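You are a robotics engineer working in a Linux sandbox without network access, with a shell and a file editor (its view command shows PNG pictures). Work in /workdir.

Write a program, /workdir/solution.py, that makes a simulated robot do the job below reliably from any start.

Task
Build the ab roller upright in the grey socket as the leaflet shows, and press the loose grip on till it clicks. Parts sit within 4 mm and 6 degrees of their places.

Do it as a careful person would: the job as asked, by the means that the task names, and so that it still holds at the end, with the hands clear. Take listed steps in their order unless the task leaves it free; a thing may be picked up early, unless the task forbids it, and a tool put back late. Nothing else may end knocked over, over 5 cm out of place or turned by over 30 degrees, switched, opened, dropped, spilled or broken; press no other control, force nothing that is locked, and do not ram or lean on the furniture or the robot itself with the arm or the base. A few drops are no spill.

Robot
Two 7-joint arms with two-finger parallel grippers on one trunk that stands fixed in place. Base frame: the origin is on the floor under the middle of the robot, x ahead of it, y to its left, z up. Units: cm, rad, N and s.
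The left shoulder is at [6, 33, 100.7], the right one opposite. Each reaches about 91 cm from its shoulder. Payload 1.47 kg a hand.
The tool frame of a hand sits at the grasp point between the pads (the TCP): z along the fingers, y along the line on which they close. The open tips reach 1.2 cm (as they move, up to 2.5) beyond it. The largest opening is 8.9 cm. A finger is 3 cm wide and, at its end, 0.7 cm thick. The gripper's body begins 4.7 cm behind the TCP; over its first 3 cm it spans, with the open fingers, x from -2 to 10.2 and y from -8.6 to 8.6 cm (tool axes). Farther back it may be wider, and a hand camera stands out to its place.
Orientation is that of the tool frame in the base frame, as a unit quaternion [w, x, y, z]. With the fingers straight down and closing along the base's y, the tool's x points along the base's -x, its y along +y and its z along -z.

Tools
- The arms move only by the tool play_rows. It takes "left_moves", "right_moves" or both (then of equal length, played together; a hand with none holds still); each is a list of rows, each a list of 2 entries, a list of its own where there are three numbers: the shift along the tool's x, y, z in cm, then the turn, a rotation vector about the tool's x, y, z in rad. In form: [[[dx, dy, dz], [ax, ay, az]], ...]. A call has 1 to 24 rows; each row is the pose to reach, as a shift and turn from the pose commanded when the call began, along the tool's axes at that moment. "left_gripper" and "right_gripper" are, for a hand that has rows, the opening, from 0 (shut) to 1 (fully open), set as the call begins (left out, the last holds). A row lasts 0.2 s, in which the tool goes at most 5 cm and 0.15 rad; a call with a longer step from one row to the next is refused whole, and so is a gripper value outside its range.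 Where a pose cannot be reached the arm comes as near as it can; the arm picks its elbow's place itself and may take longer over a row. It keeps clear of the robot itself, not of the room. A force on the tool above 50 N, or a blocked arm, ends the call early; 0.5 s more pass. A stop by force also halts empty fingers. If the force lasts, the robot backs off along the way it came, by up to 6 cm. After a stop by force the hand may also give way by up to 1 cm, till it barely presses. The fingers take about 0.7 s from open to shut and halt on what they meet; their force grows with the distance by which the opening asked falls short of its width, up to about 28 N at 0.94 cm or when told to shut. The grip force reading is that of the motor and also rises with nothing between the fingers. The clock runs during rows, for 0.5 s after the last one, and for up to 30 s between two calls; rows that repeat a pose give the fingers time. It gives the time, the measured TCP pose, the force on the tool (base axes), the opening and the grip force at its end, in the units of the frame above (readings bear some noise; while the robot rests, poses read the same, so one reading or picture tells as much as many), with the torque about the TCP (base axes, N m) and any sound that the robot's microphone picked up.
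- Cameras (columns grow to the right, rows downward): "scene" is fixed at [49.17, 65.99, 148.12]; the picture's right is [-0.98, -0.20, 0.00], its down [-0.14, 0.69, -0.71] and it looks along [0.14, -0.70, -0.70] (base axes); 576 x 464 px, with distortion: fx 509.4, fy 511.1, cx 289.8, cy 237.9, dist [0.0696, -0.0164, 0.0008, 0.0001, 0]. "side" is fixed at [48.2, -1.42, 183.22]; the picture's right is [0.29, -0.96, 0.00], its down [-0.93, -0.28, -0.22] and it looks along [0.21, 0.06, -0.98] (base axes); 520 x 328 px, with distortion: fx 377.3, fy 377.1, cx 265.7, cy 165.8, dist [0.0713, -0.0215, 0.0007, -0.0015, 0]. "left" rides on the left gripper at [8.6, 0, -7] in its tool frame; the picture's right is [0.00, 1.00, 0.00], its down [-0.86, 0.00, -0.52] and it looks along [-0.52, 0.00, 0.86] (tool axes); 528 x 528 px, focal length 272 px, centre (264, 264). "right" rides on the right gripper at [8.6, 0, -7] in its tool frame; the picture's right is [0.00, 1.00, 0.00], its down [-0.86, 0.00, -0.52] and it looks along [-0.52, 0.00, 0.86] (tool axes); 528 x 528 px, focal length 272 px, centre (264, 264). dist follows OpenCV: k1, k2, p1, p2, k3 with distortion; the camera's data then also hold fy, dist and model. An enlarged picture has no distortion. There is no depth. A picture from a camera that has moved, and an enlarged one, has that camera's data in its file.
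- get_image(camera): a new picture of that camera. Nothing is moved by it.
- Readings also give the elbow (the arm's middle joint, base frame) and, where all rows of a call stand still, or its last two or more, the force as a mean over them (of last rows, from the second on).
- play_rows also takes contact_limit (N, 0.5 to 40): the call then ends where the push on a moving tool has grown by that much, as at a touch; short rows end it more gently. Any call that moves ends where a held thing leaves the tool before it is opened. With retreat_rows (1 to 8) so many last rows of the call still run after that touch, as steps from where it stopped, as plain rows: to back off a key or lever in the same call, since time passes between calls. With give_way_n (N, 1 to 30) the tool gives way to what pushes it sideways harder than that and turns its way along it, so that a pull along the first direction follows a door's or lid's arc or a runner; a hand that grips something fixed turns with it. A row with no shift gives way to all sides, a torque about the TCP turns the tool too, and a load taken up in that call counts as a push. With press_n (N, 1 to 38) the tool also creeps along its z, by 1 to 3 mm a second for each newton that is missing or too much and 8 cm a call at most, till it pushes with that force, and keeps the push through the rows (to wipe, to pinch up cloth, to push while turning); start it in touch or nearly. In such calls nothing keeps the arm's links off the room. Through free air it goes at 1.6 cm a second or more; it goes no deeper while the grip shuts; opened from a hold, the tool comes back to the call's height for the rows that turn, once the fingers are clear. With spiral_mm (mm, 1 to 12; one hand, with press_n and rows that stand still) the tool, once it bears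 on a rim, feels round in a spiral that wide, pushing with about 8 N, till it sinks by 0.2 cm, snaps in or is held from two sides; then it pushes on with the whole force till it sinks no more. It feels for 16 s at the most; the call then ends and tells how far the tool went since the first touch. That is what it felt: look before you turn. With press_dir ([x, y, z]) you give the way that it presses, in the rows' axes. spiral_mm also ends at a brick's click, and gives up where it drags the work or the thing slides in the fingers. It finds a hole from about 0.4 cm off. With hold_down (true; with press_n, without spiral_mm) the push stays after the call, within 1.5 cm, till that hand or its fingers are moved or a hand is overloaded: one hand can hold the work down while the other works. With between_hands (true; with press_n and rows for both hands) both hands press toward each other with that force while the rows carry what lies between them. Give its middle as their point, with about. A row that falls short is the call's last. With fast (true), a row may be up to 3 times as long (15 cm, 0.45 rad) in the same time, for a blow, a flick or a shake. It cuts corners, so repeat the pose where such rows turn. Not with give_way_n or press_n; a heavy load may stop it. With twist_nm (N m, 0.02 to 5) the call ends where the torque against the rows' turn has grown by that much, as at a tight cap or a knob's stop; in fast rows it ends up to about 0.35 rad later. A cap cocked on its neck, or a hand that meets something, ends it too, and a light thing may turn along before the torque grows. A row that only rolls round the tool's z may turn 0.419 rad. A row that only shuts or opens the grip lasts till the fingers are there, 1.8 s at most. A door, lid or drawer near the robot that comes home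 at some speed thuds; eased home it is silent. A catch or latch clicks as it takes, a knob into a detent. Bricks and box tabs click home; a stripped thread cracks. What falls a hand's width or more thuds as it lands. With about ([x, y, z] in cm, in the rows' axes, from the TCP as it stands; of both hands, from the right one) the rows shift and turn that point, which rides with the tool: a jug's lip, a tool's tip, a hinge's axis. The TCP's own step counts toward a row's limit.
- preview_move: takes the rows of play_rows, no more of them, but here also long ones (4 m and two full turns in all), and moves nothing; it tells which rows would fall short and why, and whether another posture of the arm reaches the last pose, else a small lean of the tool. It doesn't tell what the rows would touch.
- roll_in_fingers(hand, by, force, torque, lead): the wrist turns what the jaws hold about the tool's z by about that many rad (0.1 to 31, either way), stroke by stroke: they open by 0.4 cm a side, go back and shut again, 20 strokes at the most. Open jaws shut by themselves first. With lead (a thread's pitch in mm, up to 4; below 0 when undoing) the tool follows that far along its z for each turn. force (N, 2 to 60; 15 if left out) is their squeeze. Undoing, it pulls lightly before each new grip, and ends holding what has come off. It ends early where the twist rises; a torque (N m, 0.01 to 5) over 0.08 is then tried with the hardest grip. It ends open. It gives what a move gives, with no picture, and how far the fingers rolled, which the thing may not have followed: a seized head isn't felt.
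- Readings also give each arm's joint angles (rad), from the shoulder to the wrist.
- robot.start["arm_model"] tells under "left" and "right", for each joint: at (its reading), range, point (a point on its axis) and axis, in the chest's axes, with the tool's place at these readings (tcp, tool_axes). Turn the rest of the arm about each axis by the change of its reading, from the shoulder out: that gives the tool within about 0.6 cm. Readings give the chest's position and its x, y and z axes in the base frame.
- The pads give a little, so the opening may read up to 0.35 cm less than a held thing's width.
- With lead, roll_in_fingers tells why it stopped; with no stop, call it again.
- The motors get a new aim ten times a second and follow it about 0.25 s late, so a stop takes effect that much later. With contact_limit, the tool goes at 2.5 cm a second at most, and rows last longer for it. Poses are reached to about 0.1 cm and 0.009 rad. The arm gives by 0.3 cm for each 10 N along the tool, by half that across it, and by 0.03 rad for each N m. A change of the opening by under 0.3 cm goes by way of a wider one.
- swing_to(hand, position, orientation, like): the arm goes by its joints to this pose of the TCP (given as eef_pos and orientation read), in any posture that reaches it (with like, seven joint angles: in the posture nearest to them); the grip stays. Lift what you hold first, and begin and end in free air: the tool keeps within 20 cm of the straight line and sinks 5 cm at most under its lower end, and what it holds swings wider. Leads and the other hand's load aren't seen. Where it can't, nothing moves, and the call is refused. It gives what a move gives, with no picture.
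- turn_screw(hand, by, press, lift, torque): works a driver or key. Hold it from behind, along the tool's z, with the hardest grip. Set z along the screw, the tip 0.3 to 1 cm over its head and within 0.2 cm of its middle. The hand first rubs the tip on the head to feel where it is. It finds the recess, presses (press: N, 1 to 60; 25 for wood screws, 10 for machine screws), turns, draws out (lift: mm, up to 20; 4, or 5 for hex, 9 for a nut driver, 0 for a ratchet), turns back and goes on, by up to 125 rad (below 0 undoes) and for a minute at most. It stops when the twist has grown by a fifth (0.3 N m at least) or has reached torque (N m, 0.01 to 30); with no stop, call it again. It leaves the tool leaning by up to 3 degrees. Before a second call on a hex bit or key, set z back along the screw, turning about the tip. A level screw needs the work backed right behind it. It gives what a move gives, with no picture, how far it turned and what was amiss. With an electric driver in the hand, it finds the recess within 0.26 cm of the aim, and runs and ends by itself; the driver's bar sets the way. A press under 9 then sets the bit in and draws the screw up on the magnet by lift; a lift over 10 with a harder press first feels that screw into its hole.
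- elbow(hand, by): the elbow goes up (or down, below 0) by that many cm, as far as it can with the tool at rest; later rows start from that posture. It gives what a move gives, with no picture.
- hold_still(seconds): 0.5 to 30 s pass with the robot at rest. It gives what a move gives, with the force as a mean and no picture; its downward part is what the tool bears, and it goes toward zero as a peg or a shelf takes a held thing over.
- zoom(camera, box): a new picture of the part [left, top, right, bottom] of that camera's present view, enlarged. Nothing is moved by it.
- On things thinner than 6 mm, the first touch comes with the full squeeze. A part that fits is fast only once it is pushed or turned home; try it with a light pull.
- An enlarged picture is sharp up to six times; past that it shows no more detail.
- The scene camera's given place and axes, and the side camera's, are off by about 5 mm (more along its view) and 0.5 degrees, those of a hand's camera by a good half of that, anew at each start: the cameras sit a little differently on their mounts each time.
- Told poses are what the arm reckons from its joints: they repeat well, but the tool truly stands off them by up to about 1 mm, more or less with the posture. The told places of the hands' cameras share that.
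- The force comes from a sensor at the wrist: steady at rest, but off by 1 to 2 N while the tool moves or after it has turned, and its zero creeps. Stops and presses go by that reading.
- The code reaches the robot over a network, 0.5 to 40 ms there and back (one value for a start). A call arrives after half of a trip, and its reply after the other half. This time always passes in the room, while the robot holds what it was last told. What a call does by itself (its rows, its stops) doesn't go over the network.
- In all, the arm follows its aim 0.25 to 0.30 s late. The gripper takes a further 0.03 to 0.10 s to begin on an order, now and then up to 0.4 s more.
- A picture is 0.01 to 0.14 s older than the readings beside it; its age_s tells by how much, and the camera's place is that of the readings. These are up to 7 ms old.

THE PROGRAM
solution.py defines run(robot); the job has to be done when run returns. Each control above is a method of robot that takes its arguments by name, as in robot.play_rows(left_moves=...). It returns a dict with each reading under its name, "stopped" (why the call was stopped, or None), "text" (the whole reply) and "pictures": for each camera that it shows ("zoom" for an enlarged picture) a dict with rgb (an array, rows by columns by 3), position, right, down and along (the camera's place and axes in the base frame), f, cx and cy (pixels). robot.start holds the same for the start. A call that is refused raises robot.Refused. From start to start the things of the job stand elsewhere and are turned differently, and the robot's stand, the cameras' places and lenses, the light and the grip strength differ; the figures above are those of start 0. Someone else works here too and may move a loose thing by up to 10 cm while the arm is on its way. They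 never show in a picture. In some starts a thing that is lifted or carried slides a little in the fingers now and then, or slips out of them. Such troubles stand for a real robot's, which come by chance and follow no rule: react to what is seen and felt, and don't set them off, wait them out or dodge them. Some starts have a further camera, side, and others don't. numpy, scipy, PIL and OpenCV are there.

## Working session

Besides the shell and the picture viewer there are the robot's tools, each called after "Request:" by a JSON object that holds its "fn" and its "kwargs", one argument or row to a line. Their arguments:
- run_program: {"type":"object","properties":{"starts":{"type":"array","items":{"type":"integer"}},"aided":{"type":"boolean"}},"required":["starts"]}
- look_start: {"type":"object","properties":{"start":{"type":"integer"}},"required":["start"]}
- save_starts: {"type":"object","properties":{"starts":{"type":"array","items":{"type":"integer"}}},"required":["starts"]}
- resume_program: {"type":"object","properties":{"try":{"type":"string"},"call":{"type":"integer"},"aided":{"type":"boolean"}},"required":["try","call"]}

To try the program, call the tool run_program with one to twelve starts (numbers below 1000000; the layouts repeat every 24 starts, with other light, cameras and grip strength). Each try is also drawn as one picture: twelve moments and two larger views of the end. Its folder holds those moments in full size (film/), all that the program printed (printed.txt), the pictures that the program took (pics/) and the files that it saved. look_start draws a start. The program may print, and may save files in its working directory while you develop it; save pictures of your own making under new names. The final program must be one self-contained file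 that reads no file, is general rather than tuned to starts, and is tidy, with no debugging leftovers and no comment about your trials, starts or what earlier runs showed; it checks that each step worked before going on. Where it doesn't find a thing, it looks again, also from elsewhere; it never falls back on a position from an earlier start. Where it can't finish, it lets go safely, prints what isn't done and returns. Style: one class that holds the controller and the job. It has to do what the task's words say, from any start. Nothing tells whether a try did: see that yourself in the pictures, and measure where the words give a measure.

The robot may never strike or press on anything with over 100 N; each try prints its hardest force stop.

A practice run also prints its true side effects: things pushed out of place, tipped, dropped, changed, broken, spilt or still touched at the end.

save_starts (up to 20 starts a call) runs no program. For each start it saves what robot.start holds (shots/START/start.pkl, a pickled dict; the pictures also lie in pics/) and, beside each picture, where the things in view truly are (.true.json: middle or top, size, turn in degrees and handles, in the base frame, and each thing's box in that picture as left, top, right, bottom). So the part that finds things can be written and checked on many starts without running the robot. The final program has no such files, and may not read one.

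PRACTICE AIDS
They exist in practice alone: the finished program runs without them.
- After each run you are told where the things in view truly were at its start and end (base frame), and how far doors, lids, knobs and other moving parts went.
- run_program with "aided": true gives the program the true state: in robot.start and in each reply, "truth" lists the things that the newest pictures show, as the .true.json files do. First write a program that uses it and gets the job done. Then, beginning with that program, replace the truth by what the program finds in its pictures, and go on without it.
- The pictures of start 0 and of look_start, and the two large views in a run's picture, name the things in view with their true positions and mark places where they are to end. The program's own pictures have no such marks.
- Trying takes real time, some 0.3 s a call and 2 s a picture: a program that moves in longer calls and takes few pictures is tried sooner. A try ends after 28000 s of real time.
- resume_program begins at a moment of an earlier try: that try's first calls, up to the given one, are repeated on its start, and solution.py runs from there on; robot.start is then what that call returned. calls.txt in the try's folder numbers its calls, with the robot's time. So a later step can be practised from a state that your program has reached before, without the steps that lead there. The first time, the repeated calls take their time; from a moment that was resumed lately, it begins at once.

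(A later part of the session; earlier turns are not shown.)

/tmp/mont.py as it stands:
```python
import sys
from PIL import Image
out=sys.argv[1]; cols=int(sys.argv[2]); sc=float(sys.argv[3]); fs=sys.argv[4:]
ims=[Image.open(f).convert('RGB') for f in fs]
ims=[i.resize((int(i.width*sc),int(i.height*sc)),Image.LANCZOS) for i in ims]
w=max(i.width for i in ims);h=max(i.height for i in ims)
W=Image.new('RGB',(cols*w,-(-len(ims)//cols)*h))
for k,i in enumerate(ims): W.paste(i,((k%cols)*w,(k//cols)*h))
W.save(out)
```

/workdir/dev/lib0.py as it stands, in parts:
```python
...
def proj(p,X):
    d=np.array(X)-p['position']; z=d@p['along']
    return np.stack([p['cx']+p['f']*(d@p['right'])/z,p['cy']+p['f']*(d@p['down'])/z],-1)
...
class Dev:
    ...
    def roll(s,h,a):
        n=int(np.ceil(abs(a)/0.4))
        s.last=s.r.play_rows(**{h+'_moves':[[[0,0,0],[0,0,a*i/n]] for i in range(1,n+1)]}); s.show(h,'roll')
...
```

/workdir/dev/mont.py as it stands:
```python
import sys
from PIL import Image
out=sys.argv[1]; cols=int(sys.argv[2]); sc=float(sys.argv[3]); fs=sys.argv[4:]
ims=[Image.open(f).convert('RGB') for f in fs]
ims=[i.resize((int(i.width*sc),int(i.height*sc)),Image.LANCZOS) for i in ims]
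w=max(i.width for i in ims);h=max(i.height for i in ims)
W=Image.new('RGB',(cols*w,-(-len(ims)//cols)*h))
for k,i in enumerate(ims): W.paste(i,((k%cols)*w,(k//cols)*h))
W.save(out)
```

Request:
{"fn": "run_program", "kwargs": {
  "starts": [0],
  "aided": true
}}

```text
start 0: the program crashed; ended at 25 s after 26 calls; force stops 0; side effects: none; picture: runs/005_start0/film.png
truly, at the start (base frame, cm): roller axle middle [55.4, 19.6, 77.5], turned 2.0 degrees; spacer ring middle [56.7, -18.0, 74.5], turned -51.0 degrees; roller wheel middle [73.7, 14.3, 75.5], turned -157.0 degrees; roller wheel middle [75.7, -24.6, 75.5], turned -41.0 degrees; spacer ring middle [54.3, -25.4, 74.5], turned -73.0 degrees; roller grip middle [54.2, -41.6, 79.2], turned -93.0 degrees; axle rest middle [55.4, 21.6, 75.7], turned -88.0 degrees
truly, at the end (base frame, cm): roller axle middle [55.4, 19.6, 77.5], turned 2.0 degrees; spacer ring middle [56.7, -18.0, 74.5], turned -51.0 degrees; roller wheel middle [73.7, 14.3, 75.5], turned -157.0 degrees; roller wheel middle [75.7, -24.6, 75.5], turned -41.0 degrees; spacer ring middle [54.3, -25.4, 74.5], turned -73.0 degrees; roller grip middle [54.2, -41.6, 79.2], turned -93.0 degrees; axle rest middle [55.4, 21.6, 75.7], turned -88.0 degrees
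109.96] F [2.3, -2.0, 3.6] M [0.4, 0.62, 0.13] w 8.89 0.0 q [0.14, -0.77, -0.17, 2.54, -0.16, 0.77, 0.07]  
ik [ 0.374  0.366  0.004  2.01   0.002  0.122 -0.005] 1.1576576451230416e-15
swing t 10.1 [66.97, -8.79, 91.68] F [0.2, 0.5, 0.5] M [-0.03, 0.01, -0.01] w 8.89 0.0 q [0.36, 0.37, 0.02, 2.01, -0.01, 0.12, 0.0]  
ik [ 0.375  0.653  0.     2.453 -0.005 -1.308  0.   ] 2.5113819824316403e-15
swing t 12.7 [58.69, -12.04, 88.66] F [0.0, -0.1, 0.9] M [-0.01, 0.08, 0.02] w 8.89 0.1 q [0.38, 0.65, -0.01, 2.45, -0.01, -1.3, 0.0]  
ik [ 0.147  0.713  0.002  2.517  0.048 -1.432  0.003] 1.028427864889356e-15
swing t 14.6 [59.12, -26.12, 86.46] F [0.3, 0.1, 0.3] M [0.02, 0.02, 0.01] w 8.89 0.1 q [0.15, 0.71, 0.0, 2.52, 0.05, -1.43, 0.0]  
ik [ 0.144  0.349 -0.024  1.961 -0.023  0.238  0.045] 9.99514598973426e-16
swing t 18.1 [71.07, -25.03, 92.83] F [0.4, 0.4, 0.4] M [-0.02, 0.05, -0.01] w 8.89 0.1 q [0.14, 0.35, -0.02, 1.96, -0.03, 0.24, 0.06]  
ik [ 0.563  0.12  -0.26   2.597  0.018 -0.114  0.045] 1.1725644738029172e-15
swing t 19.7 [53.01, -18.9, 84.02] F [-0.3, -0.1, 0.3] M [0.04, -0.03, 0.02] w 8.89 0.0 q [0.58, 0.12, -0.26, 2.6, 0.06, -0.11, 0.01]  
ik [ 0.342  0.759  0.001  2.752  0.084 -1.512  0.033] 1.3505683145625757e-15
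swing t 22.1 [48.45, -20.08, 80.24] F [0.2, 0.2, 0.4] M [0.01, 0.04, -0.01] w 8.89 0.0 q [0.34, 0.76, 0.0, 2.75, 0.08, -1.51, 0.03]  
 t 24.6 [49.99, -24.94, 99.95] F [-0.4, -0.2, 0.3] M [0.02, -0.02, 0.03] w 8.89 0.1 q [0.2, -0.28, -0.14, 2.95, -0.25, -0.67, 0.08]  
ik [-0.117 -0.873 -0.099  3.109  0.035 -0.334 -0.115] 0.4342805563081869
Traceback (most recent call last):
  File "solution.py", line 109, in run
    view('right',X,-0.15,0.5,32);
    ~~~~^^^^^^^^^^^^^^^^^^^^^^^^
  File "solution.py", line 92, in view
    d.last=robot.swing_to(hand=h,position=p.tolist(),orientation=np.roll(Rot.from_matrix(R).as_quat(),1).tolist(),like=q.tolist()); d.show(h,'swing')
           ~~~~~~~~~~~~~~^^^^^^^^^^^^^^^^^^^^^^^^^^^^^^^^^^^^^^^^^^^^^^^^^^^^^^^^^^^^^^^^^^^^^^^^^^^^^^^^^^^^^^^^^^^^^^^^^^^^^^^^^
Refused: it found no way there; nothing moved
```

```bash
cd /workdir; head -8 runs/005_start0/printed.txt; python dev/mont.py /tmp/b.png 4 0.95 runs/005_start0/{axle0,axle1,axle2,sock1,sock3,fingerL,wheel1,wheel0,wheel2,ring0,ring1,sock0}.png
```

```text
roll t 2.0 [41.29, 20.78, 108.05] F [2.6, -0.9, 2.5] M [0.25, 0.41, -0.07] w 8.89 0.1 q [0.22, -0.35, 0.09, 2.07, 0.03, 1.43, -0.12]  
roll t 4.0 [44.41, -13.17, 101.41] F [-0.2, -0.2, 0.0] M [0.06, -0.05, 0.01] w 8.89 0.1 q [0.69, -0.15, -0.2, 2.07, -0.03, 1.23, -0.03]  
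ik [ 0.125 -0.269  0.185  2.514 -0.301  0.389  0.567] 3.0314010593062703e-15
swing t 6.0 [51.68, 19.62, 97.06] F [2.6, -2.1, 3.2] M [0.42, 0.59, 0.12] w 8.89 0.1 q [0.12, -0.27, 0.2, 2.51, -0.29, 0.39, 0.56]  
 t 8.1 [44.87, 35.03, 109.96] F [2.3, -2.0, 3.6] M [0.4, 0.62, 0.13] w 8.89 0.0 q [0.14, -0.77, -0.17, 2.54, -0.16, 0.77, 0.07]  
ik [ 0.374  0.366  0.004  2.01   0.002  0.122 -0.005] 1.1576576451230416e-15
swing t 10.1 [66.97, -8.79, 91.68] F [0.2, 0.5, 0.5] M [-0.03, 0.01, -0.01] w 8.89 0.0 q [0.36, 0.37, 0.02, 2.01, -0.01, 0.12, 0.0]  
ik [ 0.375  0.653  0.     2.453 -0.005 -1.308  0.   ] 2.5113819824316403e-15
```

View /tmp/b.png

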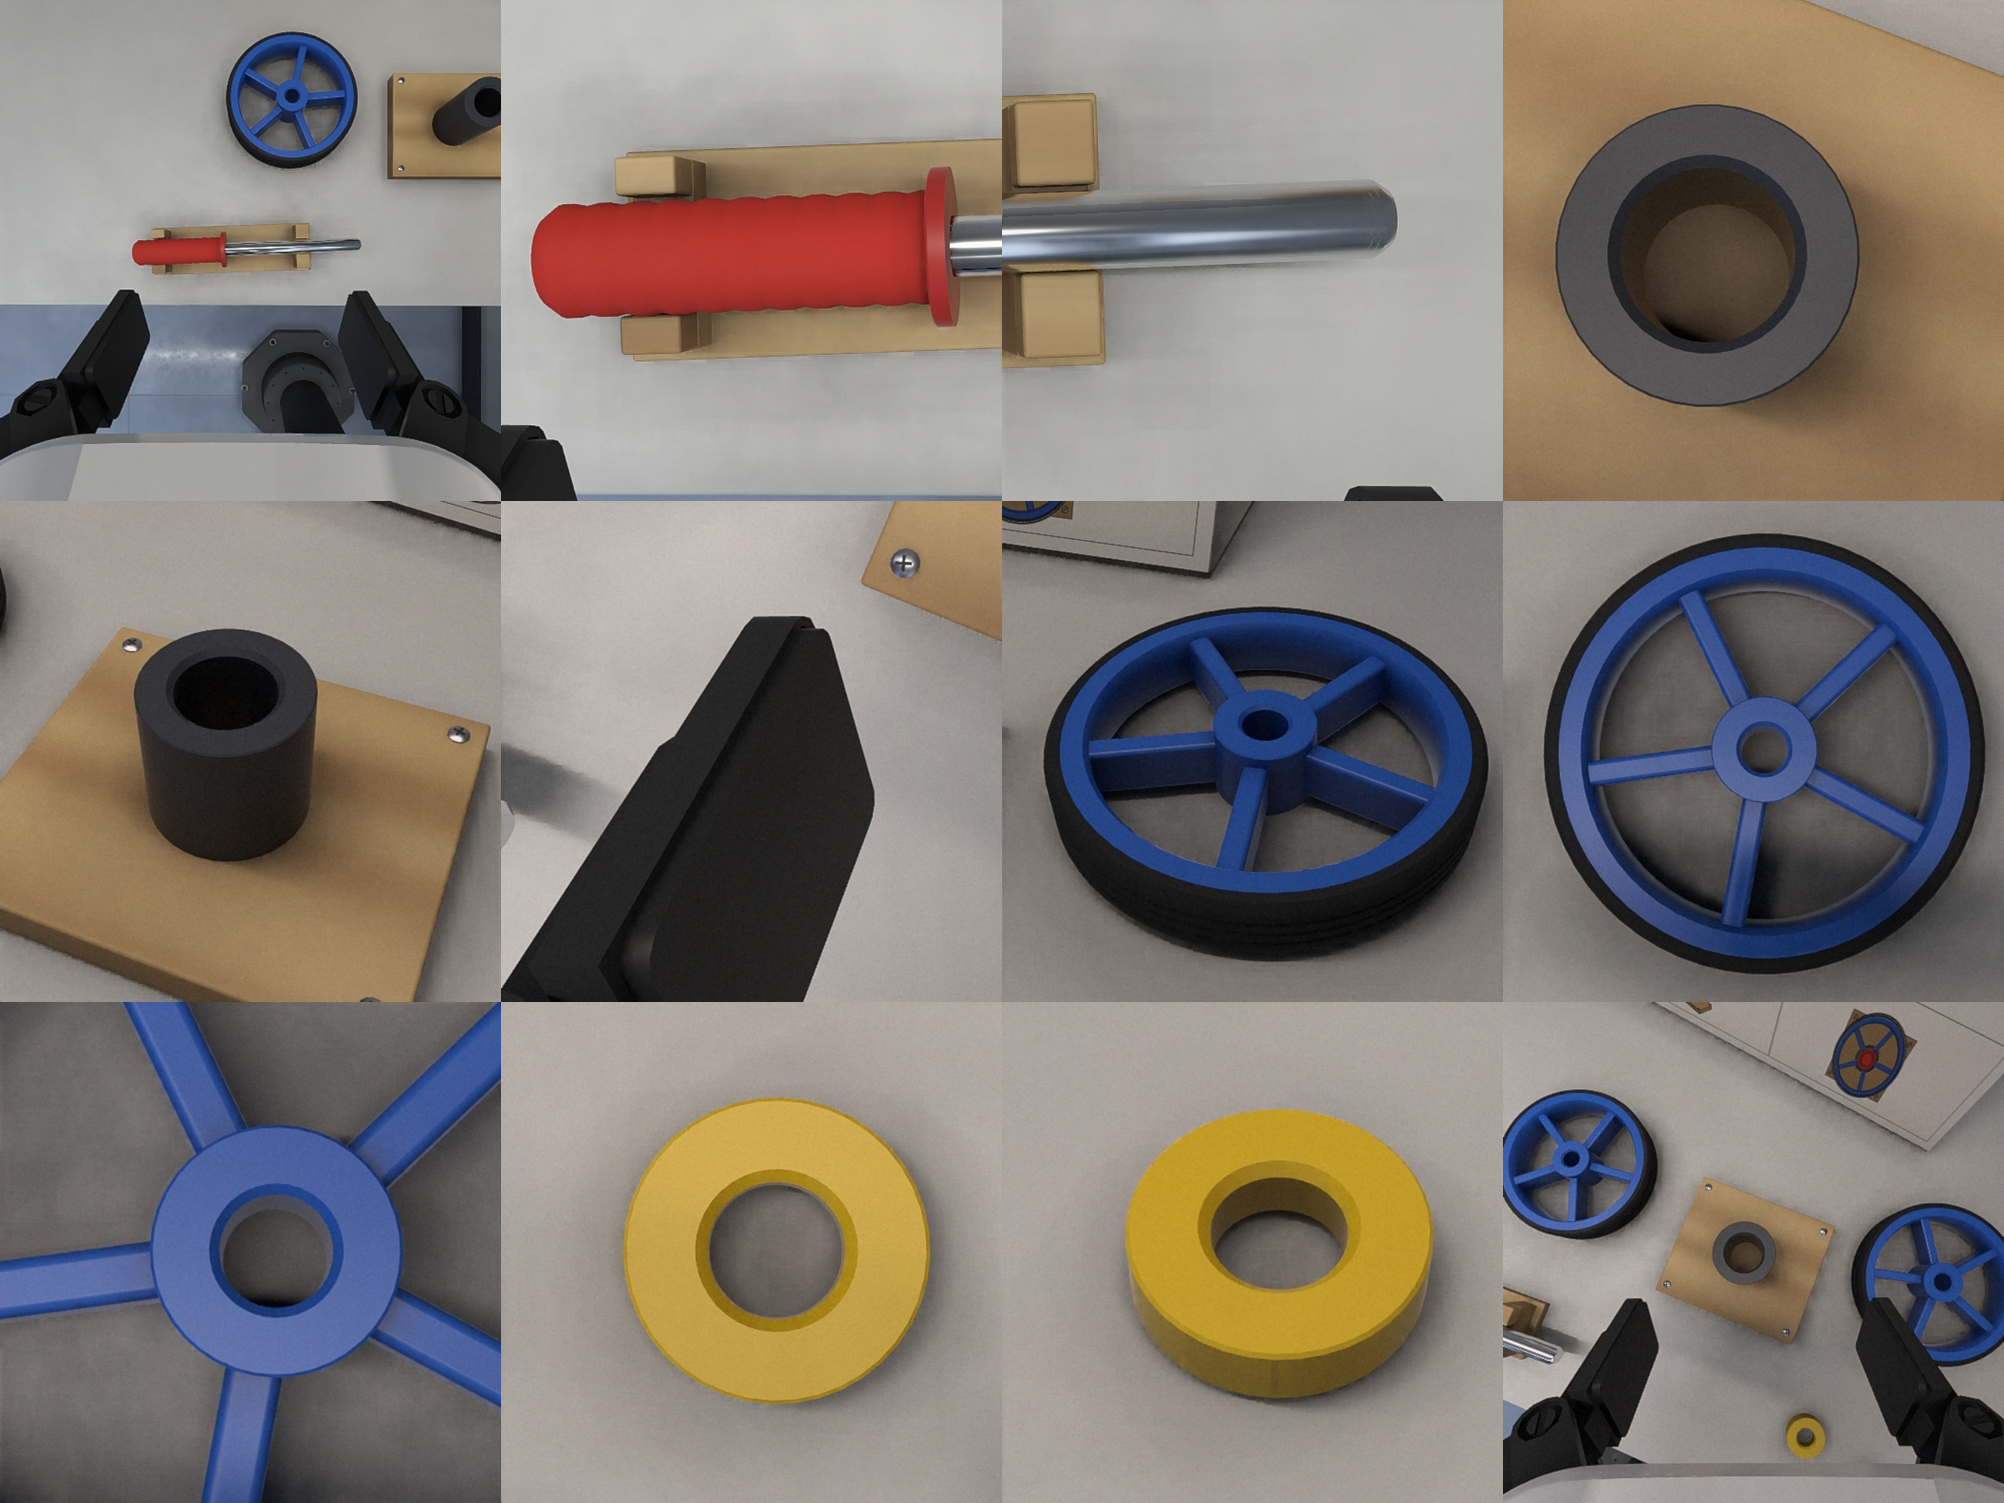

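```bash
cd /workdir/dev
cat > /tmp/col.py <<'E'
import sys; sys.path.insert(0,'/workdir/dev')
from lib0 import *
import json
st={}
for s in range(40):
    d=pickle.load(open(f'/workdir/shots/{s}/start.pkl','rb'))
    for h in ('left','right'):
        p=d['pictures'][h]; im=cv2.GaussianBlur(p['rgb'],(0,0),.7); hsv=cv2.cvtColor(im.astype(np.float32)/255,cv2.COLOR_RGB2HSV)
        for t in json.load(open(f'/workdir/shots/{s}/pics/000_{h}.true.json'))['things']:
            l,tp,r,b=t['box']; a=hsv[max(tp,0):b,max(l,0):r].reshape(-1,3).copy()
            a[a[:,0]>300,0]-=360
            k={'spacer ring':(30,75),'roller wheel':(190,250),'roller grip':(-25,20),'roller axle':(-25,15),'axle rest':(20,60)}[t['name']]
            m=(a[:,0]>k[0])&(a[:,0]<k[1])&(a[:,1]>.3)&(a[:,2]>.15)
            if m.sum()>100: st.setdefault(t['name'],[]).append(np.percentile(a[m],[10,50,90],axis=0).T.ravel())
        uv=proj(p,np.array([[50,d[h+'_eef_pos'][1]*.7+y,74] for y in range(-8,8)])).astype(int)
        st.setdefault('table',[]).append(np.r_[np.median(hsv[uv[:,1],uv[:,0]],0),np.median(im[uv[:,1],uv[:,0]],0)])
        st.setdefault('finger',[]).append(hsv[375,120])
for k,v in st.items(): print(k,len(v)); print(np.percentile(v,[0,10,50,90,100],axis=0).round(2))
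E
python /tmp/col.py
```

```text
Traceback (most recent call last):
  File "/tmp/col.py", line 10, in <module>
    l,tp,r,b=t['box']; a=hsv[max(tp,0):b,max(l,0):r].reshape(-1,3).copy()
             ~^^^^^^^
KeyError: 'box'
```

Request:
{"fn": "save_starts", "kwargs": {
  "starts": [40,41,42,43,44,45,46,47,48,49,50,51,52,53,54,55,56,57,58,59]
}}

```text
shots/40: start.pkl, pics/000_scene.true.json, pics/000_right.true.json, pics/000_left.true.json, pics/000_side.true.json
shots/41: start.pkl, pics/000_scene.true.json, pics/000_right.true.json, pics/000_left.true.json, pics/000_side.true.json
shots/42: start.pkl, pics/000_scene.true.json, pics/000_right.true.json, pics/000_left.true.json, pics/000_side.true.json
shots/43: start.pkl, pics/000_scene.true.json, pics/000_right.true.json, pics/000_left.true.json, pics/000_side.true.json
shots/44: start.pkl, pics/000_scene.true.json, pics/000_right.true.json, pics/000_left.true.json, pics/000_side.true.json
shots/45: start.pkl, pics/000_scene.true.json, pics/000_right.true.json, pics/000_left.true.json, pics/000_side.true.json
shots/46: start.pkl, pics/000_scene.true.json, pics/000_right.true.json, pics/000_left.true.json, pics/000_side.true.json
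shots/47: start.pkl, pics/000_scene.true.json, pics/000_right.true.json, pics/000_left.true.json, pics/000_side.true.json
shots/48: start.pkl, pics/000_scene.true.json, pics/000_right.true.json, pics/000_left.true.json, pics/000_side.true.json
shots/49: start.pkl, pics/000_scene.true.json, pics/000_right.true.json, pics/000_left.true.json, pics/000_side.true.json
shots/50: start.pkl, pics/000_scene.true.json, pics/000_right.true.json, pics/000_left.true.json, pics/000_side.true.json
shots/51: start.pkl, pics/000_scene.true.json, pics/000_right.true.json, pics/000_left.true.json, pics/000_side.true.json
shots/52: start.pkl, pics/000_scene.true.json, pics/000_right.true.json, pics/000_left.true.json, pics/000_side.true.json
shots/53: start.pkl, pics/000_scene.true.json, pics/000_right.true.json, pics/000_left.true.json, pics/000_side.true.json
shots/54: start.pkl, pics/000_scene.true.json, pics/000_right.true.json, pics/000_left.true.json, pics/000_side.true.json
shots/55: start.pkl, pics/000_scene.true.json, pics/000_right.true.json, pics/000_left.true.json, pics/000_side.true.json
shots/56: start.pkl, pics/000_scene.true.json, pics/000_right.true.json, pics/000_left.true.json, pics/000_side.true.json
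shots/57: start.pkl, pics/000_scene.true.json, pics/000_right.true.json, pics/000_left.true.json, pics/000_side.true.json
shots/58: start.pkl, pics/000_scene.true.json, pics/000_right.true.json, pics/000_left.true.json, pics/000_side.true.json
shots/59: start.pkl, pics/000_scene.true.json, pics/000_right.true.json, pics/000_left.true.json, pics/000_side.true.json
```

```bash
cd /workdir/dev; sed -i "s/            l,tp,r,b=t\['box'\]/            if 'box' not in t: continue\n            l,tp,r,b=t['box']/; s/range(40)/range(60)/" /tmp/col.py; python /tmp/col.py
```

```text
roller axle 105
[[-7.5   0.49  3.04  0.39  0.54  0.64  0.17  0.18  0.2 ]
 [ 0.    1.73  4.37  0.5   0.68  0.72  0.23  0.32  0.51]
 [ 1.98  3.27  6.29  0.55  0.73  0.75  0.34  0.6   0.69]
 [ 3.22  4.49  9.39  0.6   0.76  0.78  0.44  0.72  0.83]
 [ 4.26  6.   11.25  0.64  0.8   0.82  0.53  0.87  0.96]]
spacer ring 188
[[32.31 36.92 38.52  0.37  0.64  0.7   0.24  0.43  0.48]
 [39.19 43.17 44.3   0.4   0.67  0.74  0.3   0.53  0.61]
 [44.09 46.34 47.28  0.42  0.72  0.79  0.4   0.68  0.74]
 [48.63 49.75 50.75  0.45  0.76  0.82  0.47  0.79  0.86]
 [51.63 52.5  54.28  0.58  0.81  0.87  0.55  0.93  0.99]]
roller wheel 231
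[[218.08 219.69 222.     0.37   0.57   0.67   0.17   0.28   0.35]
 [219.17 220.91 223.64   0.43   0.64   0.72   0.19   0.34   0.48]
 [220.   221.82 225.     0.47   0.67   0.76   0.23   0.42   0.59]
 [221.11 222.99 227.37   0.53   0.71   0.8    0.27   0.5    0.7 ]
 [222.   224.48 232.14   0.6    0.73   0.83   0.31   0.57   0.91]]
axle rest 114
[[24.   26.43 27.95  0.3   0.32  0.36  0.19  0.35  0.45]
 [28.24 30.83 32.94  0.32  0.35  0.39  0.21  0.39  0.53]
 [31.   34.05 36.5   0.34  0.4   0.44  0.25  0.47  0.64]
 [33.6  37.11 39.62  0.39  0.46  0.5   0.29  0.56  0.75]
 [35.29 38.4  42.    0.44  0.54  0.6   0.35  0.66  0.84]]
table 120
[[ 10.     0.01   0.46 118.5  115.    95.5 ]
 [ 23.93   0.02   0.57 143.45 144.8  140.  ]
 [ 49.77   0.05   0.71 178.5  176.25 175.  ]
 [204.39   0.13   0.82 207.5  201.05 195.7 ]
 [342.5    0.32   0.96 236.5  244.   245.5 ]]
finger 120
[[  0.     0.     0.05]
 [ 20.     0.05   0.08]
 [210.     0.12   0.13]
 [240.     0.26   0.16]
 [300.     0.38   0.19]]
roller grip 57
[[-4.59  0.    1.14  0.38  0.61  0.71  0.18  0.31  0.36]
 [-1.97  0.69  1.8   0.44  0.7   0.72  0.25  0.36  0.44]
 [ 1.28  2.34  3.39  0.52  0.74  0.76  0.35  0.47  0.58]
 [ 2.7   3.44  5.58  0.57  0.77  0.79  0.42  0.57  0.68]
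 [ 3.75  5.   14.39  0.61  0.81  0.85  0.51  0.66  0.76]]
```

```bash
cd /workdir/dev; cat > vis0.py <<'E'
import numpy as np, cv2
from types import SimpleNamespace as Bag
from scipy.spatial.transform import Rotation
UP=np.array([0,0,1.])
def unit(v):
    v=np.asarray(v,float); return v/np.maximum(np.linalg.norm(v,axis=-1,keepdims=True),1e-9)
def turn(v): return cv2.Rodrigues(np.asarray(v,float))[0]
def make_view(p,gain=1.):
    rgb=cv2.GaussianBlur(p['rgb'].astype(np.float32)*np.float32(np.asarray(gain)/255),(0,0),0.7)
    h,s,v=cv2.split(cv2.cvtColor(rgb,cv2.COLOR_RGB2HSV))
    bright=np.percentile(v,85)
    yellow=(h>39)&(h<66)&(s>.55)&(v>.2*bright)
    wood=(h>20)&(h<48)&(s>.27)&(v>.2*bright)&~yellow
    masks=dict(red=((h<15)|(h>340))&(s>.48)&(v>.15*bright),blue=(h>205)&(h<250)&(s>.4)&(v>.22*bright),yellow=yellow,wood=wood,
       grey=(v<.6*bright)&~wood,black=v<.4*bright)
    u,_,w=np.linalg.svd(np.c_[p['right'],p['down'],p['along']])
    return Bag(rgb=rgb,masks=masks,at=np.array(p['position'],float),axes=u@w,f=p['f'],centre=np.array([p['cx'],p['cy']])-.5)
def project(view,X):
    d=(X-view.at)@view.axes
    return view.centre+view.f*d[...,:2]/np.maximum(d[...,2:],.1)
def rays(view,uv):
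    d=(np.asarray(uv,float)-view.centre)/view.f
    return np.concatenate([d,np.ones_like(d[...,:1])],-1)@view.axes.T
def on_level(view,uv,z):
    r=rays(view,uv); return view.at+r*(z-view.at[2])/np.minimum(r[...,2:],-1e-3)
def sample(im,uv):
    uv=uv.astype(np.float32)
    return cv2.remap(im,uv[...,0],uv[...,1],cv2.INTER_LINEAR,borderMode=cv2.BORDER_REPLICATE)
def in_picture(view,uv,margin=4):
    return ((uv>margin)&(uv<np.array(view.rgb.shape[1::-1])-margin)).all(-1)
def find_edges(view,colour,points,normals,reach):
    uv=project(view,points); way=(project(view,points+.01*normals)-uv)/.01
    scale=np.linalg.norm(way,axis=1); way=way/scale[:,None]
    span=int(max(3,reach*np.median(scale)))
    steps=np.arange(-span-2,span+3)
    inside=sample(view.masks[colour].view(np.uint8),uv[:,None]+steps[:,None]*way[:,None])>0
    edge=inside[:,:-3]&inside[:,1:-2]&~inside[:,2:-1]&~inside[:,3:]
    places=steps[1:-2]+.5
    best=places[np.where(edge,np.abs(places),np.inf).argmin(1)]
    strip=sample(view.rgb,uv[:,None]+(best[:,None]+np.arange(-3,4))[...,None]*way[:,None])
    contrast=strip[:,0]-strip[:,-1]
    share=np.einsum('nkc,nc->nk',strip-strip[:,-1:],contrast)/((contrast**2).sum(1)[:,None]+1e-6)
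    best=best+np.clip(share.clip(0,1).sum(1)-3.5,-1.5,1.5)
    return best/scale,edge.any(1),scale
def outline(profile,eye,count=72):
    profile=np.array(profile,float); nxt=np.roll(profile,-1,0); side=nxt-profile
    faces=unit(np.c_[side[:,1],-side[:,0]])
    phi=np.linspace(0,2*np.pi,count,endpoint=False); out=np.c_[np.cos(phi),np.sin(phi),0*phi]
    P=[];N=[]
    for i,(r,z) in enumerate(profile):
        if r>0:
            p=r*out+z*UP; a=faces[i-1,0]*out+faces[i-1,1]*UP; b=faces[i,0]*out+faces[i,1]*UP
            sa,sb=((eye-p)*a).sum(1),((eye-p)*b).sum(1); k=sa*sb<0
            P.append(p[k]); N.append(unit(a*np.abs(sb)[:,None]+b*np.abs(sa)[:,None])[k])
        n=int(abs(side[i,1])/.2)
        if n:
            c=(r-faces[i,1]*(eye[2]-z)/faces[i,0])/max(np.hypot(*eye[:2]),1e-6)
            if abs(c)<1:
                rz=profile[i]+side[i]*((np.arange(n)+.5)/n)[:,None]
                for a in np.arctan2(eye[1],eye[0])+np.arccos(c)*np.array([-1,1]):
                    o=np.array([np.cos(a),np.sin(a),0])
                    P.append(rz[:,:1]*o+rz[:,1:]*UP); N.append(np.tile(faces[i,0]*o+faces[i,1]*UP,(n,1)))
    P,N=np.concatenate(P),np.concatenate(N)
    low=profile[:,1].min()-.1; size=profile.max(0)-[0,low]+.1
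    solid=np.zeros((size[::-1]*100).astype(int),np.uint8); cv2.fillPoly(solid,[np.round((profile-[0,low])*100).astype(np.int32)],1)
    L=np.hypot(2*size[0],size[1])
    line=(P+.04*N)[:,None]+np.linspace(-L,L,121)[:,None]*unit(eye-P)[:,None]
    hit=sample(solid,np.stack([np.hypot(line[...,0],line[...,1]),line[...,2]-low],-1)*100).any(1)
    return P[~hit],N[~hit]
def fit(views,colour,contour,at,axes,prior,pivot=(0,0,0),reaches=(1,.6,.3,.15,.1),seen=None):
    """prior: 6x6 sqrt information on (shift of pivot, turn) in base axes"""
    at,axes=np.array(at,float),np.array(axes,float); total=np.zeros(6)
    for reach in np.repeat(reaches,2):
        centre=at+axes@pivot; J=[];E=[];S=[]; tried=0
        for view in views:
            p,n=contour((view.at-at)@axes); p,n=at+p@axes.T,n@axes.T
            k=in_picture(view,project(view,p))
            if seen: k&=seen(view,p)
            p,n=p[k],n[k]
            if len(p)==0: continue
            e,ok,scale=find_edges(view,colour,p,n,reach); tried+=len(p)
            J.append(np.c_[n,np.cross(p-centre,n)][ok]); E.append(e[ok]); S.append(np.hypot(.5/scale[ok],.015))
        if not J or sum(map(len,E))<8: return Bag(at=at,axes=axes,support=0.,count=0,rms=9)
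        J,E,S=map(np.concatenate,(J,E,S)); d=np.zeros(6)
        for _ in range(5):
            width=np.maximum(2*S,reach/3); w=1/(1+((E-J@d)/width)**2)/(2*width)**2
            H=J.T@(J*w[:,None])+prior.T@prior
            d=np.linalg.solve(H,J.T@(w*E)-prior.T@prior@total)
        total+=d; axes=turn(d[3:])@axes; at=centre+d[:3]-axes@pivot
    good=np.abs(E-J@d)<np.maximum(2.5*S,.07)
    return Bag(at=at,axes=axes,support=good.sum()/tried,count=good.sum(),rms=np.sqrt(np.mean((E-J@d)[good]**2)),cov=np.linalg.inv(H),res=E-J@d)
def stiff(shift,tilt,axes=np.eye(3)):
    P=np.zeros((6,6)); P[:3,:3]=(axes/np.array(shift)).T; P[3:,3:]=(axes/np.array(tilt)).T; return P
RING=[(1.0,0),(1.85,0),(1.9,.05),(1.9,.95),(1.85,1),(1.0,1),(.85,.85),(.85,.15)]
HUB=[(1.0,0),(1.9,0),(1.9,2.95),(1.85,3),(1.0,3),(.85,2.85),(.85,.15)]
def circle(r,z,n=120):
    phi=np.linspace(0,2*np.pi,n,endpoint=False); out=np.c_[np.cos(phi),np.sin(phi),0*phi]; return r*out+z*UP,out
def facing(p,t,o,eye):
    n=unit(np.cross(t,eye-p)); return n*np.sign((n*o).sum(-1,keepdims=True))
def wheel_outline(eye,R=7.35):
    p,o=circle(R,3); return p,facing(p,np.cross(UP,o),o,eye)
def draw(view,contour,at,axes,im=None,k=1):
    if im is None: im=cv2.resize((view.rgb.clip(0,1)*255).astype(np.uint8),None,fx=k,fy=k)
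    p,n=contour((view.at-at)@axes)
    for u in (project(view,at+p@axes.T)+.5)*k-.5: cv2.circle(im,tuple(np.round(u).astype(int)),1,(0,255,0),-1)
    return im
E
cat > /tmp/f.py <<'E'
import sys,pickle,json; sys.path.insert(0,'/workdir/dev')
from vis0 import *
np.set_printoptions(precision=3,suppress=True,linewidth=200)
# finger edges: (start, end, outward) for +y finger at full opening
L=np.array([[(1.55,5.1,-.9),(1.55,5.1,.6),(0,1,0)],[(-1.,4.445,1.0),(1.,4.445,1.0),(0,-1,1)],[(-1.45,4.445,-2.2),(-1.45,4.445,.5),(-1,-1,0)],[(1.4,4.7,1.1),(1.4,5.0,1.1),(0,0,1)],[(.8,5.8,-2.2),(.8,5.8,-.8),(0,1,0)]],float)
L[0,0,2]=-.1
def contour(eye):
    P=[];N=[]
    for m in (np.array([1,1,1]),np.array([1,-1,1])):
        for a,b,o in L*m:
            p=np.linspace(a,b,10); P.append(p); N.append(facing(p,b-a,o,eye))
    return np.concatenate(P),np.concatenate(N)
CAM=np.array([8.6,0,-7.]); al=unit([-.5168,0,.8561]); AX=np.c_[[0,1,0],np.cross(al,[0,1,0]),al]
V=[]
for s in range(60):
    d=pickle.load(open(f'/workdir/shots/{s}/start.pkl','rb'))
    for h in ('left','right'):
        v=make_view(d['pictures'][h]); v.masks={'black':v.masks['black']}; v.at=CAM; v.axes=AX; V.append(v)
for it in range(5):
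    D=[];RES=[]
    for v in V:
        f=fit([v],'black',contour,np.zeros(3),np.eye(3),stiff(.3,.002),pivot=CAM,reaches=(.8,.4,.2,.1))
        p,n=contour((v.at-f.at)@f.axes); e,ok,sc=find_edges(v,'black',f.at+p@f.axes.T,n@f.axes.T,.2)
        e[~ok]=np.nan
        RES.append(np.nanmedian(e.reshape(10,10),1)); D.append(np.r_[(CAM-f.at)@f.axes-CAM,Rotation.from_matrix(f.axes.T).as_rotvec()*57.3,f.support,f.rms])
    D=np.array(D);RES=np.array(RES)
    print('mean',D.mean(0),'\nstd',D.std(0),'minsup',D[:,6].min()); print(' res',np.nanmedian(RES,0),np.nanstd(RES,0))
    if it==4: break
    r=np.nanmedian(RES,0).reshape(2,5).mean(0); p,n=contour(CAM)
    for i in range(5): L[i,:2]+=r[i]*n[i*10+5]-D.mean(0)[:3]*[1,0,1]*(it>0)
print(L.round(3).tolist()); print(D[:8]); print(np.abs(D).max(0))
f=fit([V[0]],'black',contour,np.zeros(3),np.eye(3),stiff(.3,.002),pivot=CAM)
cv2.imwrite('/tmp/a.png',draw(V[0],contour,f.at,f.axes,k=3)[850:1400,100:1500,::-1])
E
python /tmp/f.py 2>&1 | grep -v Warn
```

```text
  RES.append(np.nanmedian(e.reshape(10,10),1)); D.append(np.r_[(CAM-f.at)@f.axes-CAM,Rotation.from_matrix(f.axes.T).as_rotvec()*57.3,f.support,f.rms])
mean [-0.054  0.008 -0.024  0.004 -0.007 -0.005  0.941  0.017] 
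std [0.221 0.174 0.295 0.027 0.007 0.027 0.044 0.003] minsup 0.81
 res [ 0.024  0.009  0.009 -0.011 -0.006  0.027  0.013  0.01  -0.004 -0.004] [0.011 0.013 0.008 0.014 0.006 0.024 0.014 0.007 0.033 0.006]
mean [-0.055  0.008 -0.024  0.005 -0.001 -0.005  0.944  0.011] 
std [0.222 0.174 0.295 0.028 0.006 0.028 0.043 0.003] minsup 0.8
 res [-0.001 -0.001 -0.001 -0.002 -0.001  0.002  0.002  0.001  0.003  0.002] [0.009 0.013 0.008 0.014 0.006 0.023 0.013 0.008 0.034 0.006]
mean [-0.     0.008  0.     0.005  0.    -0.005  0.944  0.011] 
std [0.222 0.174 0.295 0.028 0.006 0.028 0.043 0.003] minsup 0.8
 res [-0.002 -0.002 -0.001 -0.003 -0.002  0.001  0.002  0.001  0.003  0.001] [0.009 0.013 0.008 0.014 0.006 0.023 0.013 0.008 0.034 0.006]
mean [-0.     0.008  0.001  0.005  0.    -0.005  0.944  0.011] 
std [0.222 0.174 0.295 0.028 0.006 0.028 0.043 0.003] minsup 0.8
 res [-0.002 -0.002 -0.001 -0.003 -0.002  0.001  0.002  0.001  0.003  0.001] [0.009 0.013 0.008 0.014 0.006 0.023 0.013 0.008 0.034 0.006]
mean [-0.     0.008  0.001  0.005  0.    -0.005  0.944  0.011] 
std [0.222 0.174 0.295 0.028 0.006 0.028 0.043 0.003] minsup 0.8
 res [-0.002 -0.001 -0.001 -0.003 -0.002  0.001  0.002  0.001  0.003  0.002] [0.009 0.013 0.008 0.014 0.006 0.023 0.013 0.008 0.034 0.006]
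[[[1.621, 5.121, -0.077], [1.621, 5.121, 0.623], [0.0, 1.0, 0.0]], [[-0.944, 4.435, 1.029], [1.056, 4.435, 1.029], [0.0, -1.0, 1.0]], [[-1.398, 4.436, -2.177], [-1.398, 4.436, 0.523], [-1.0, -1.0, 0.0]], [[1.451, 4.7, 1.119], [1.451, 5.0, 1.119], [0.0, 0.0, 1.0]], [[0.853, 5.796, -2.177], [0.853, 5.796, -0.777], [0.0, 1.0, 0.0]]]
[[-0.081  0.305 -0.331  0.038 -0.009 -0.05   0.95   0.014]
 [-0.249 -0.165  0.212 -0.031  0.003  0.041  0.91   0.01 ]
 [-0.17   0.114 -0.36   0.032 -0.011 -0.036  0.93   0.01 ]
 [-0.238  0.124  0.286  0.01   0.005 -0.012  0.93   0.009]
 [-0.042 -0.147  0.224 -0.014  0.006  0.015  0.99   0.007]
 [ 0.219  0.194 -0.434 -0.027 -0.007  0.019  0.91   0.012]
 [ 0.129  0.202 -0.144  0.043 -0.    -0.053  0.99   0.013]
 [-0.367  0.047  0.204  0.005  0.    -0.006  0.93   0.004]]
[0.705 0.479 0.778 0.064 0.018 0.061 1.    0.023]
```

View /tmp/a.png

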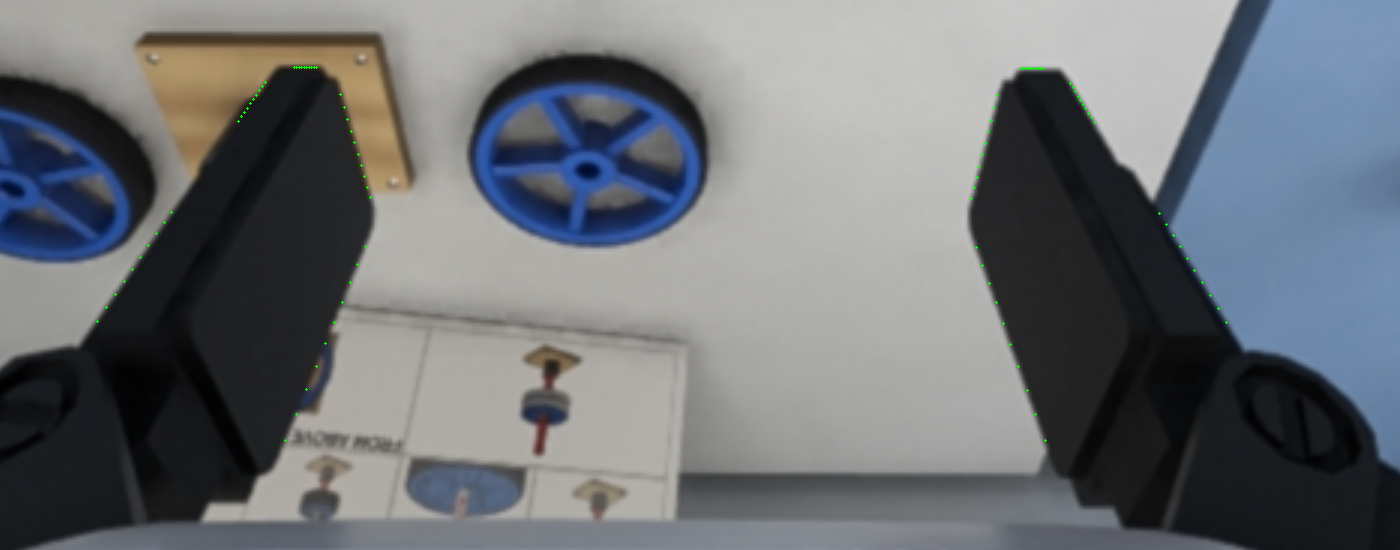

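```bash
cd /workdir/dev; cat >> vis0.py <<'E'
FINGER=np.array([[[1.61,5.12,-0.1],[1.61,5.12,0.6],[0,1,0]],[[-0.95,4.435,1.025],[1.05,4.435,1.025],[0,-1,1]],[[-1.41,4.436,-2.2],[-1.41,4.436,0.5],[-1,-1,0]],[[1.44,4.7,1.115],[1.44,5.0,1.115],[0,0,1]],[[0.84,5.796,-2.2],[0.84,5.796,-0.8],[0,1,0]]])
def finger_outline(eye):
    P=[];N=[]
    for m in (np.array([1,1,1]),np.array([1,-1,1])):
        for a,b,o in FINGER*m:
            p=np.linspace(a,b,12); P.append(p); N.append(facing(p,b-a,o,eye))
    return np.concatenate(P),np.concatenate(N)
CAM=np.array([8.6,0,-7.]); _al=unit([-.5168,0,.8561]); AX=np.c_[[0,1,0],np.cross(_al,[0,1,0]),_al]
def calib(p,tilt=.004):
    v=make_view(p); v.at=CAM; v.axes=AX
    f=fit([v],'black',finger_outline,np.zeros(3),np.eye(3),stiff(.3,tilt),pivot=CAM,reaches=(.8,.4,.2,.1))
    return AX.T@((CAM-f.at)@f.axes-CAM), AX.T@f.axes.T@AX
def cview(p,c):
    v=make_view(p); v.at=v.at+v.axes@c[0]; v.axes=v.axes@c[1]; return v
E
cat > /tmp/f2.py <<'E'
import sys,pickle,json; sys.path.insert(0,'/workdir/dev')
from vis0 import *
np.set_printoptions(precision=3,suppress=True,linewidth=200)
out={'left':[],'right':[]}
for s in range(60):
    d=pickle.load(open(f'/workdir/shots/{s}/start.pkl','rb'))
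    for h in ('left','right'):
        p=d['pictures'][h]; c=calib(p); v=cview(p,c)
        Rt=make_view(p).axes@AX.T
        off=p['position']-(d[h+'_eef_pos']+Rt@CAM)
        for t in json.load(open(f'/workdir/shots/{s}/pics/000_{h}.true.json'))['things']:
            if t['name']=='roller wheel' and abs(t['centre'][1]-v.at[1])<14:
                o=np.array(t['centre'])-[0,0,1.5]
                f=fit([v],'blue',wheel_outline,o,np.eye(3),stiff(3,.2),pivot=(0,0,3),reaches=(.5,.3,.2))
                g=fit([v],'blue',wheel_outline,o,np.eye(3),stiff([3,3,.001],.0002),pivot=(0,0,3),reaches=(.5,.3,.2))
                if f.support>.7: out[h].append(np.r_[f.at-o,f.axes[:2,2]*57.3,(g.at-o)[:2],np.median(g.res),off])
for h,D in out.items():
    D=np.array(D); print(h,len(D),'\nmean',D.mean(0),'\nstd ',D.std(0), np.corrcoef(D[:,5],D[:,8])[0,1],np.corrcoef(D[:,6],D[:,9])[0,1])
R='/workdir/runs/005_start0/'
ld=lambda n:pickle.load(open(R+n+'.pkl','rb'))
c=calib(ld('sock0')); cl=calib(ld('axle0')); print(AX@c[0],AX@cl[0])
ims=[]
GRIP=[(0,0),(2.1,0),(2.1,.5),(1.48,.5),(1.48,10.1),(1.2,10.5),(0,10.5)]
SOCK=[(0,0),(2.7,0),(2.7,5),(0,5)]
for n,col,con,o in [('ring0','yellow',lambda e:outline(RING,e),[56.7,-18,74]),('ring1','yellow',lambda e:outline(RING,e),[56.7,-18,74]),
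   ('wheel0','blue',wheel_outline,[75.7,-24.6,74]),('wheel1','blue',wheel_outline,[75.7,-24.6,74]),('wheel2','blue',lambda e:outline(HUB,e),[75.7,-24.6,74]),
   ('sock0','grey',lambda e:outline(SOCK,e),[71.2,-6.3,75.3]),('sock1','grey',lambda e:outline(SOCK,e),[71.2,-6.3,75.3]),('sock3','grey',lambda e:outline(SOCK,e),[71.2,-6.3,75.3]),('axle1','red',lambda e:outline(GRIP,e),[55.3,22.15,77.5])]:
    p=ld(n); h='left' if n=='axle1' else 'right'; v=cview(p,cl if n=='axle1' else c)
    A=turn([-np.pi/2,0,0]) if n=='axle1' else np.eye(3)
    f=fit([v],col,con,o,A,stiff(3,.2))
    Rt=make_view(p).axes@AX.T
    print(n,f.at,f.axes[:,2]*57.3,f.support.round(2),f.rms.round(3),np.median(f.res).round(3),'camoff',p['position']-(p['state'][h+'_eef_pos']+Rt@CAM))
    if n in('ring1','wheel1','sock3','axle1'): ims.append(draw(v,con,f.at,f.axes)[:520,:520])
cv2.imwrite('/tmp/a.png',np.hstack(ims)[...,::-1])
E
python /tmp/f2.py
```

```text
left 58 
mean [-2.156 -0.062  1.892  1.051 -0.025 -0.153 -0.009  0.263 -0.03   0.008  0.126] 
std  [0.468 0.31  0.358 0.441 0.308 0.205 0.147 0.071 0.06  0.063 0.028] 0.40119855647468755 0.5847730124230014
right 41 
mean [-2.035  0.442  1.574  0.802 -0.311 -0.281  0.066  0.193 -0.026  0.003  0.018] 
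std  [0.518 0.212 0.449 0.752 0.27  0.163 0.171 0.043 0.034 0.033 0.014] 0.23222068068241056 0.022332479845111122
[-0.264 -0.159  0.209] [-0.085  0.292 -0.34 ]
ring0 [ 56.703 -18.164  74.082] [-0.407  1.092 57.288] 1.0 0.022 -0.021 camoff [ 0.033 -0.041  0.052]
ring1 [ 56.835 -18.181  73.88 ] [-0.596  0.171 57.297] 0.83 0.015 -0.001 camoff [ 0.014 -0.063  0.059]
wheel0 [ 75.648 -24.805  73.929] [-0.033 -0.069 57.3  ] 0.98 0.006 0.0 camoff [ 0.031 -0.016  0.057]
wheel1 [ 75.582 -24.854  73.828] [ 0.355  0.293 57.298] 1.0 0.004 0.0 camoff [ 0.003 -0.031  0.052]
wheel2 [ 75.703 -24.799  74.049] [-0.858  0.027 57.294] 0.67 0.016 -0.001 camoff [ 0.031 -0.015  0.057]
sock0 [70.767 -6.118 75.479] [ 3.009 -0.623 57.218] 1.0 0.024 0.006 camoff [-0.003 -0.056  0.004]
sock1 [70.99  -6.219 75.487] [ 0.194  0.329 57.299] 1.0 0.004 -0.0 camoff [-0.013 -0.056  0.004]
sock3 [71.238 -6.151 75.246] [-0.148  0.559 57.297] 0.61 0.013 -0.001 camoff [ 0.03  -0.053  0.031]
axle1 [55.281 22.252 76.822] [-2.365 57.112  3.989] 0.82 0.029 0.006 camoff [ 0.046 -0.087  0.166]
```

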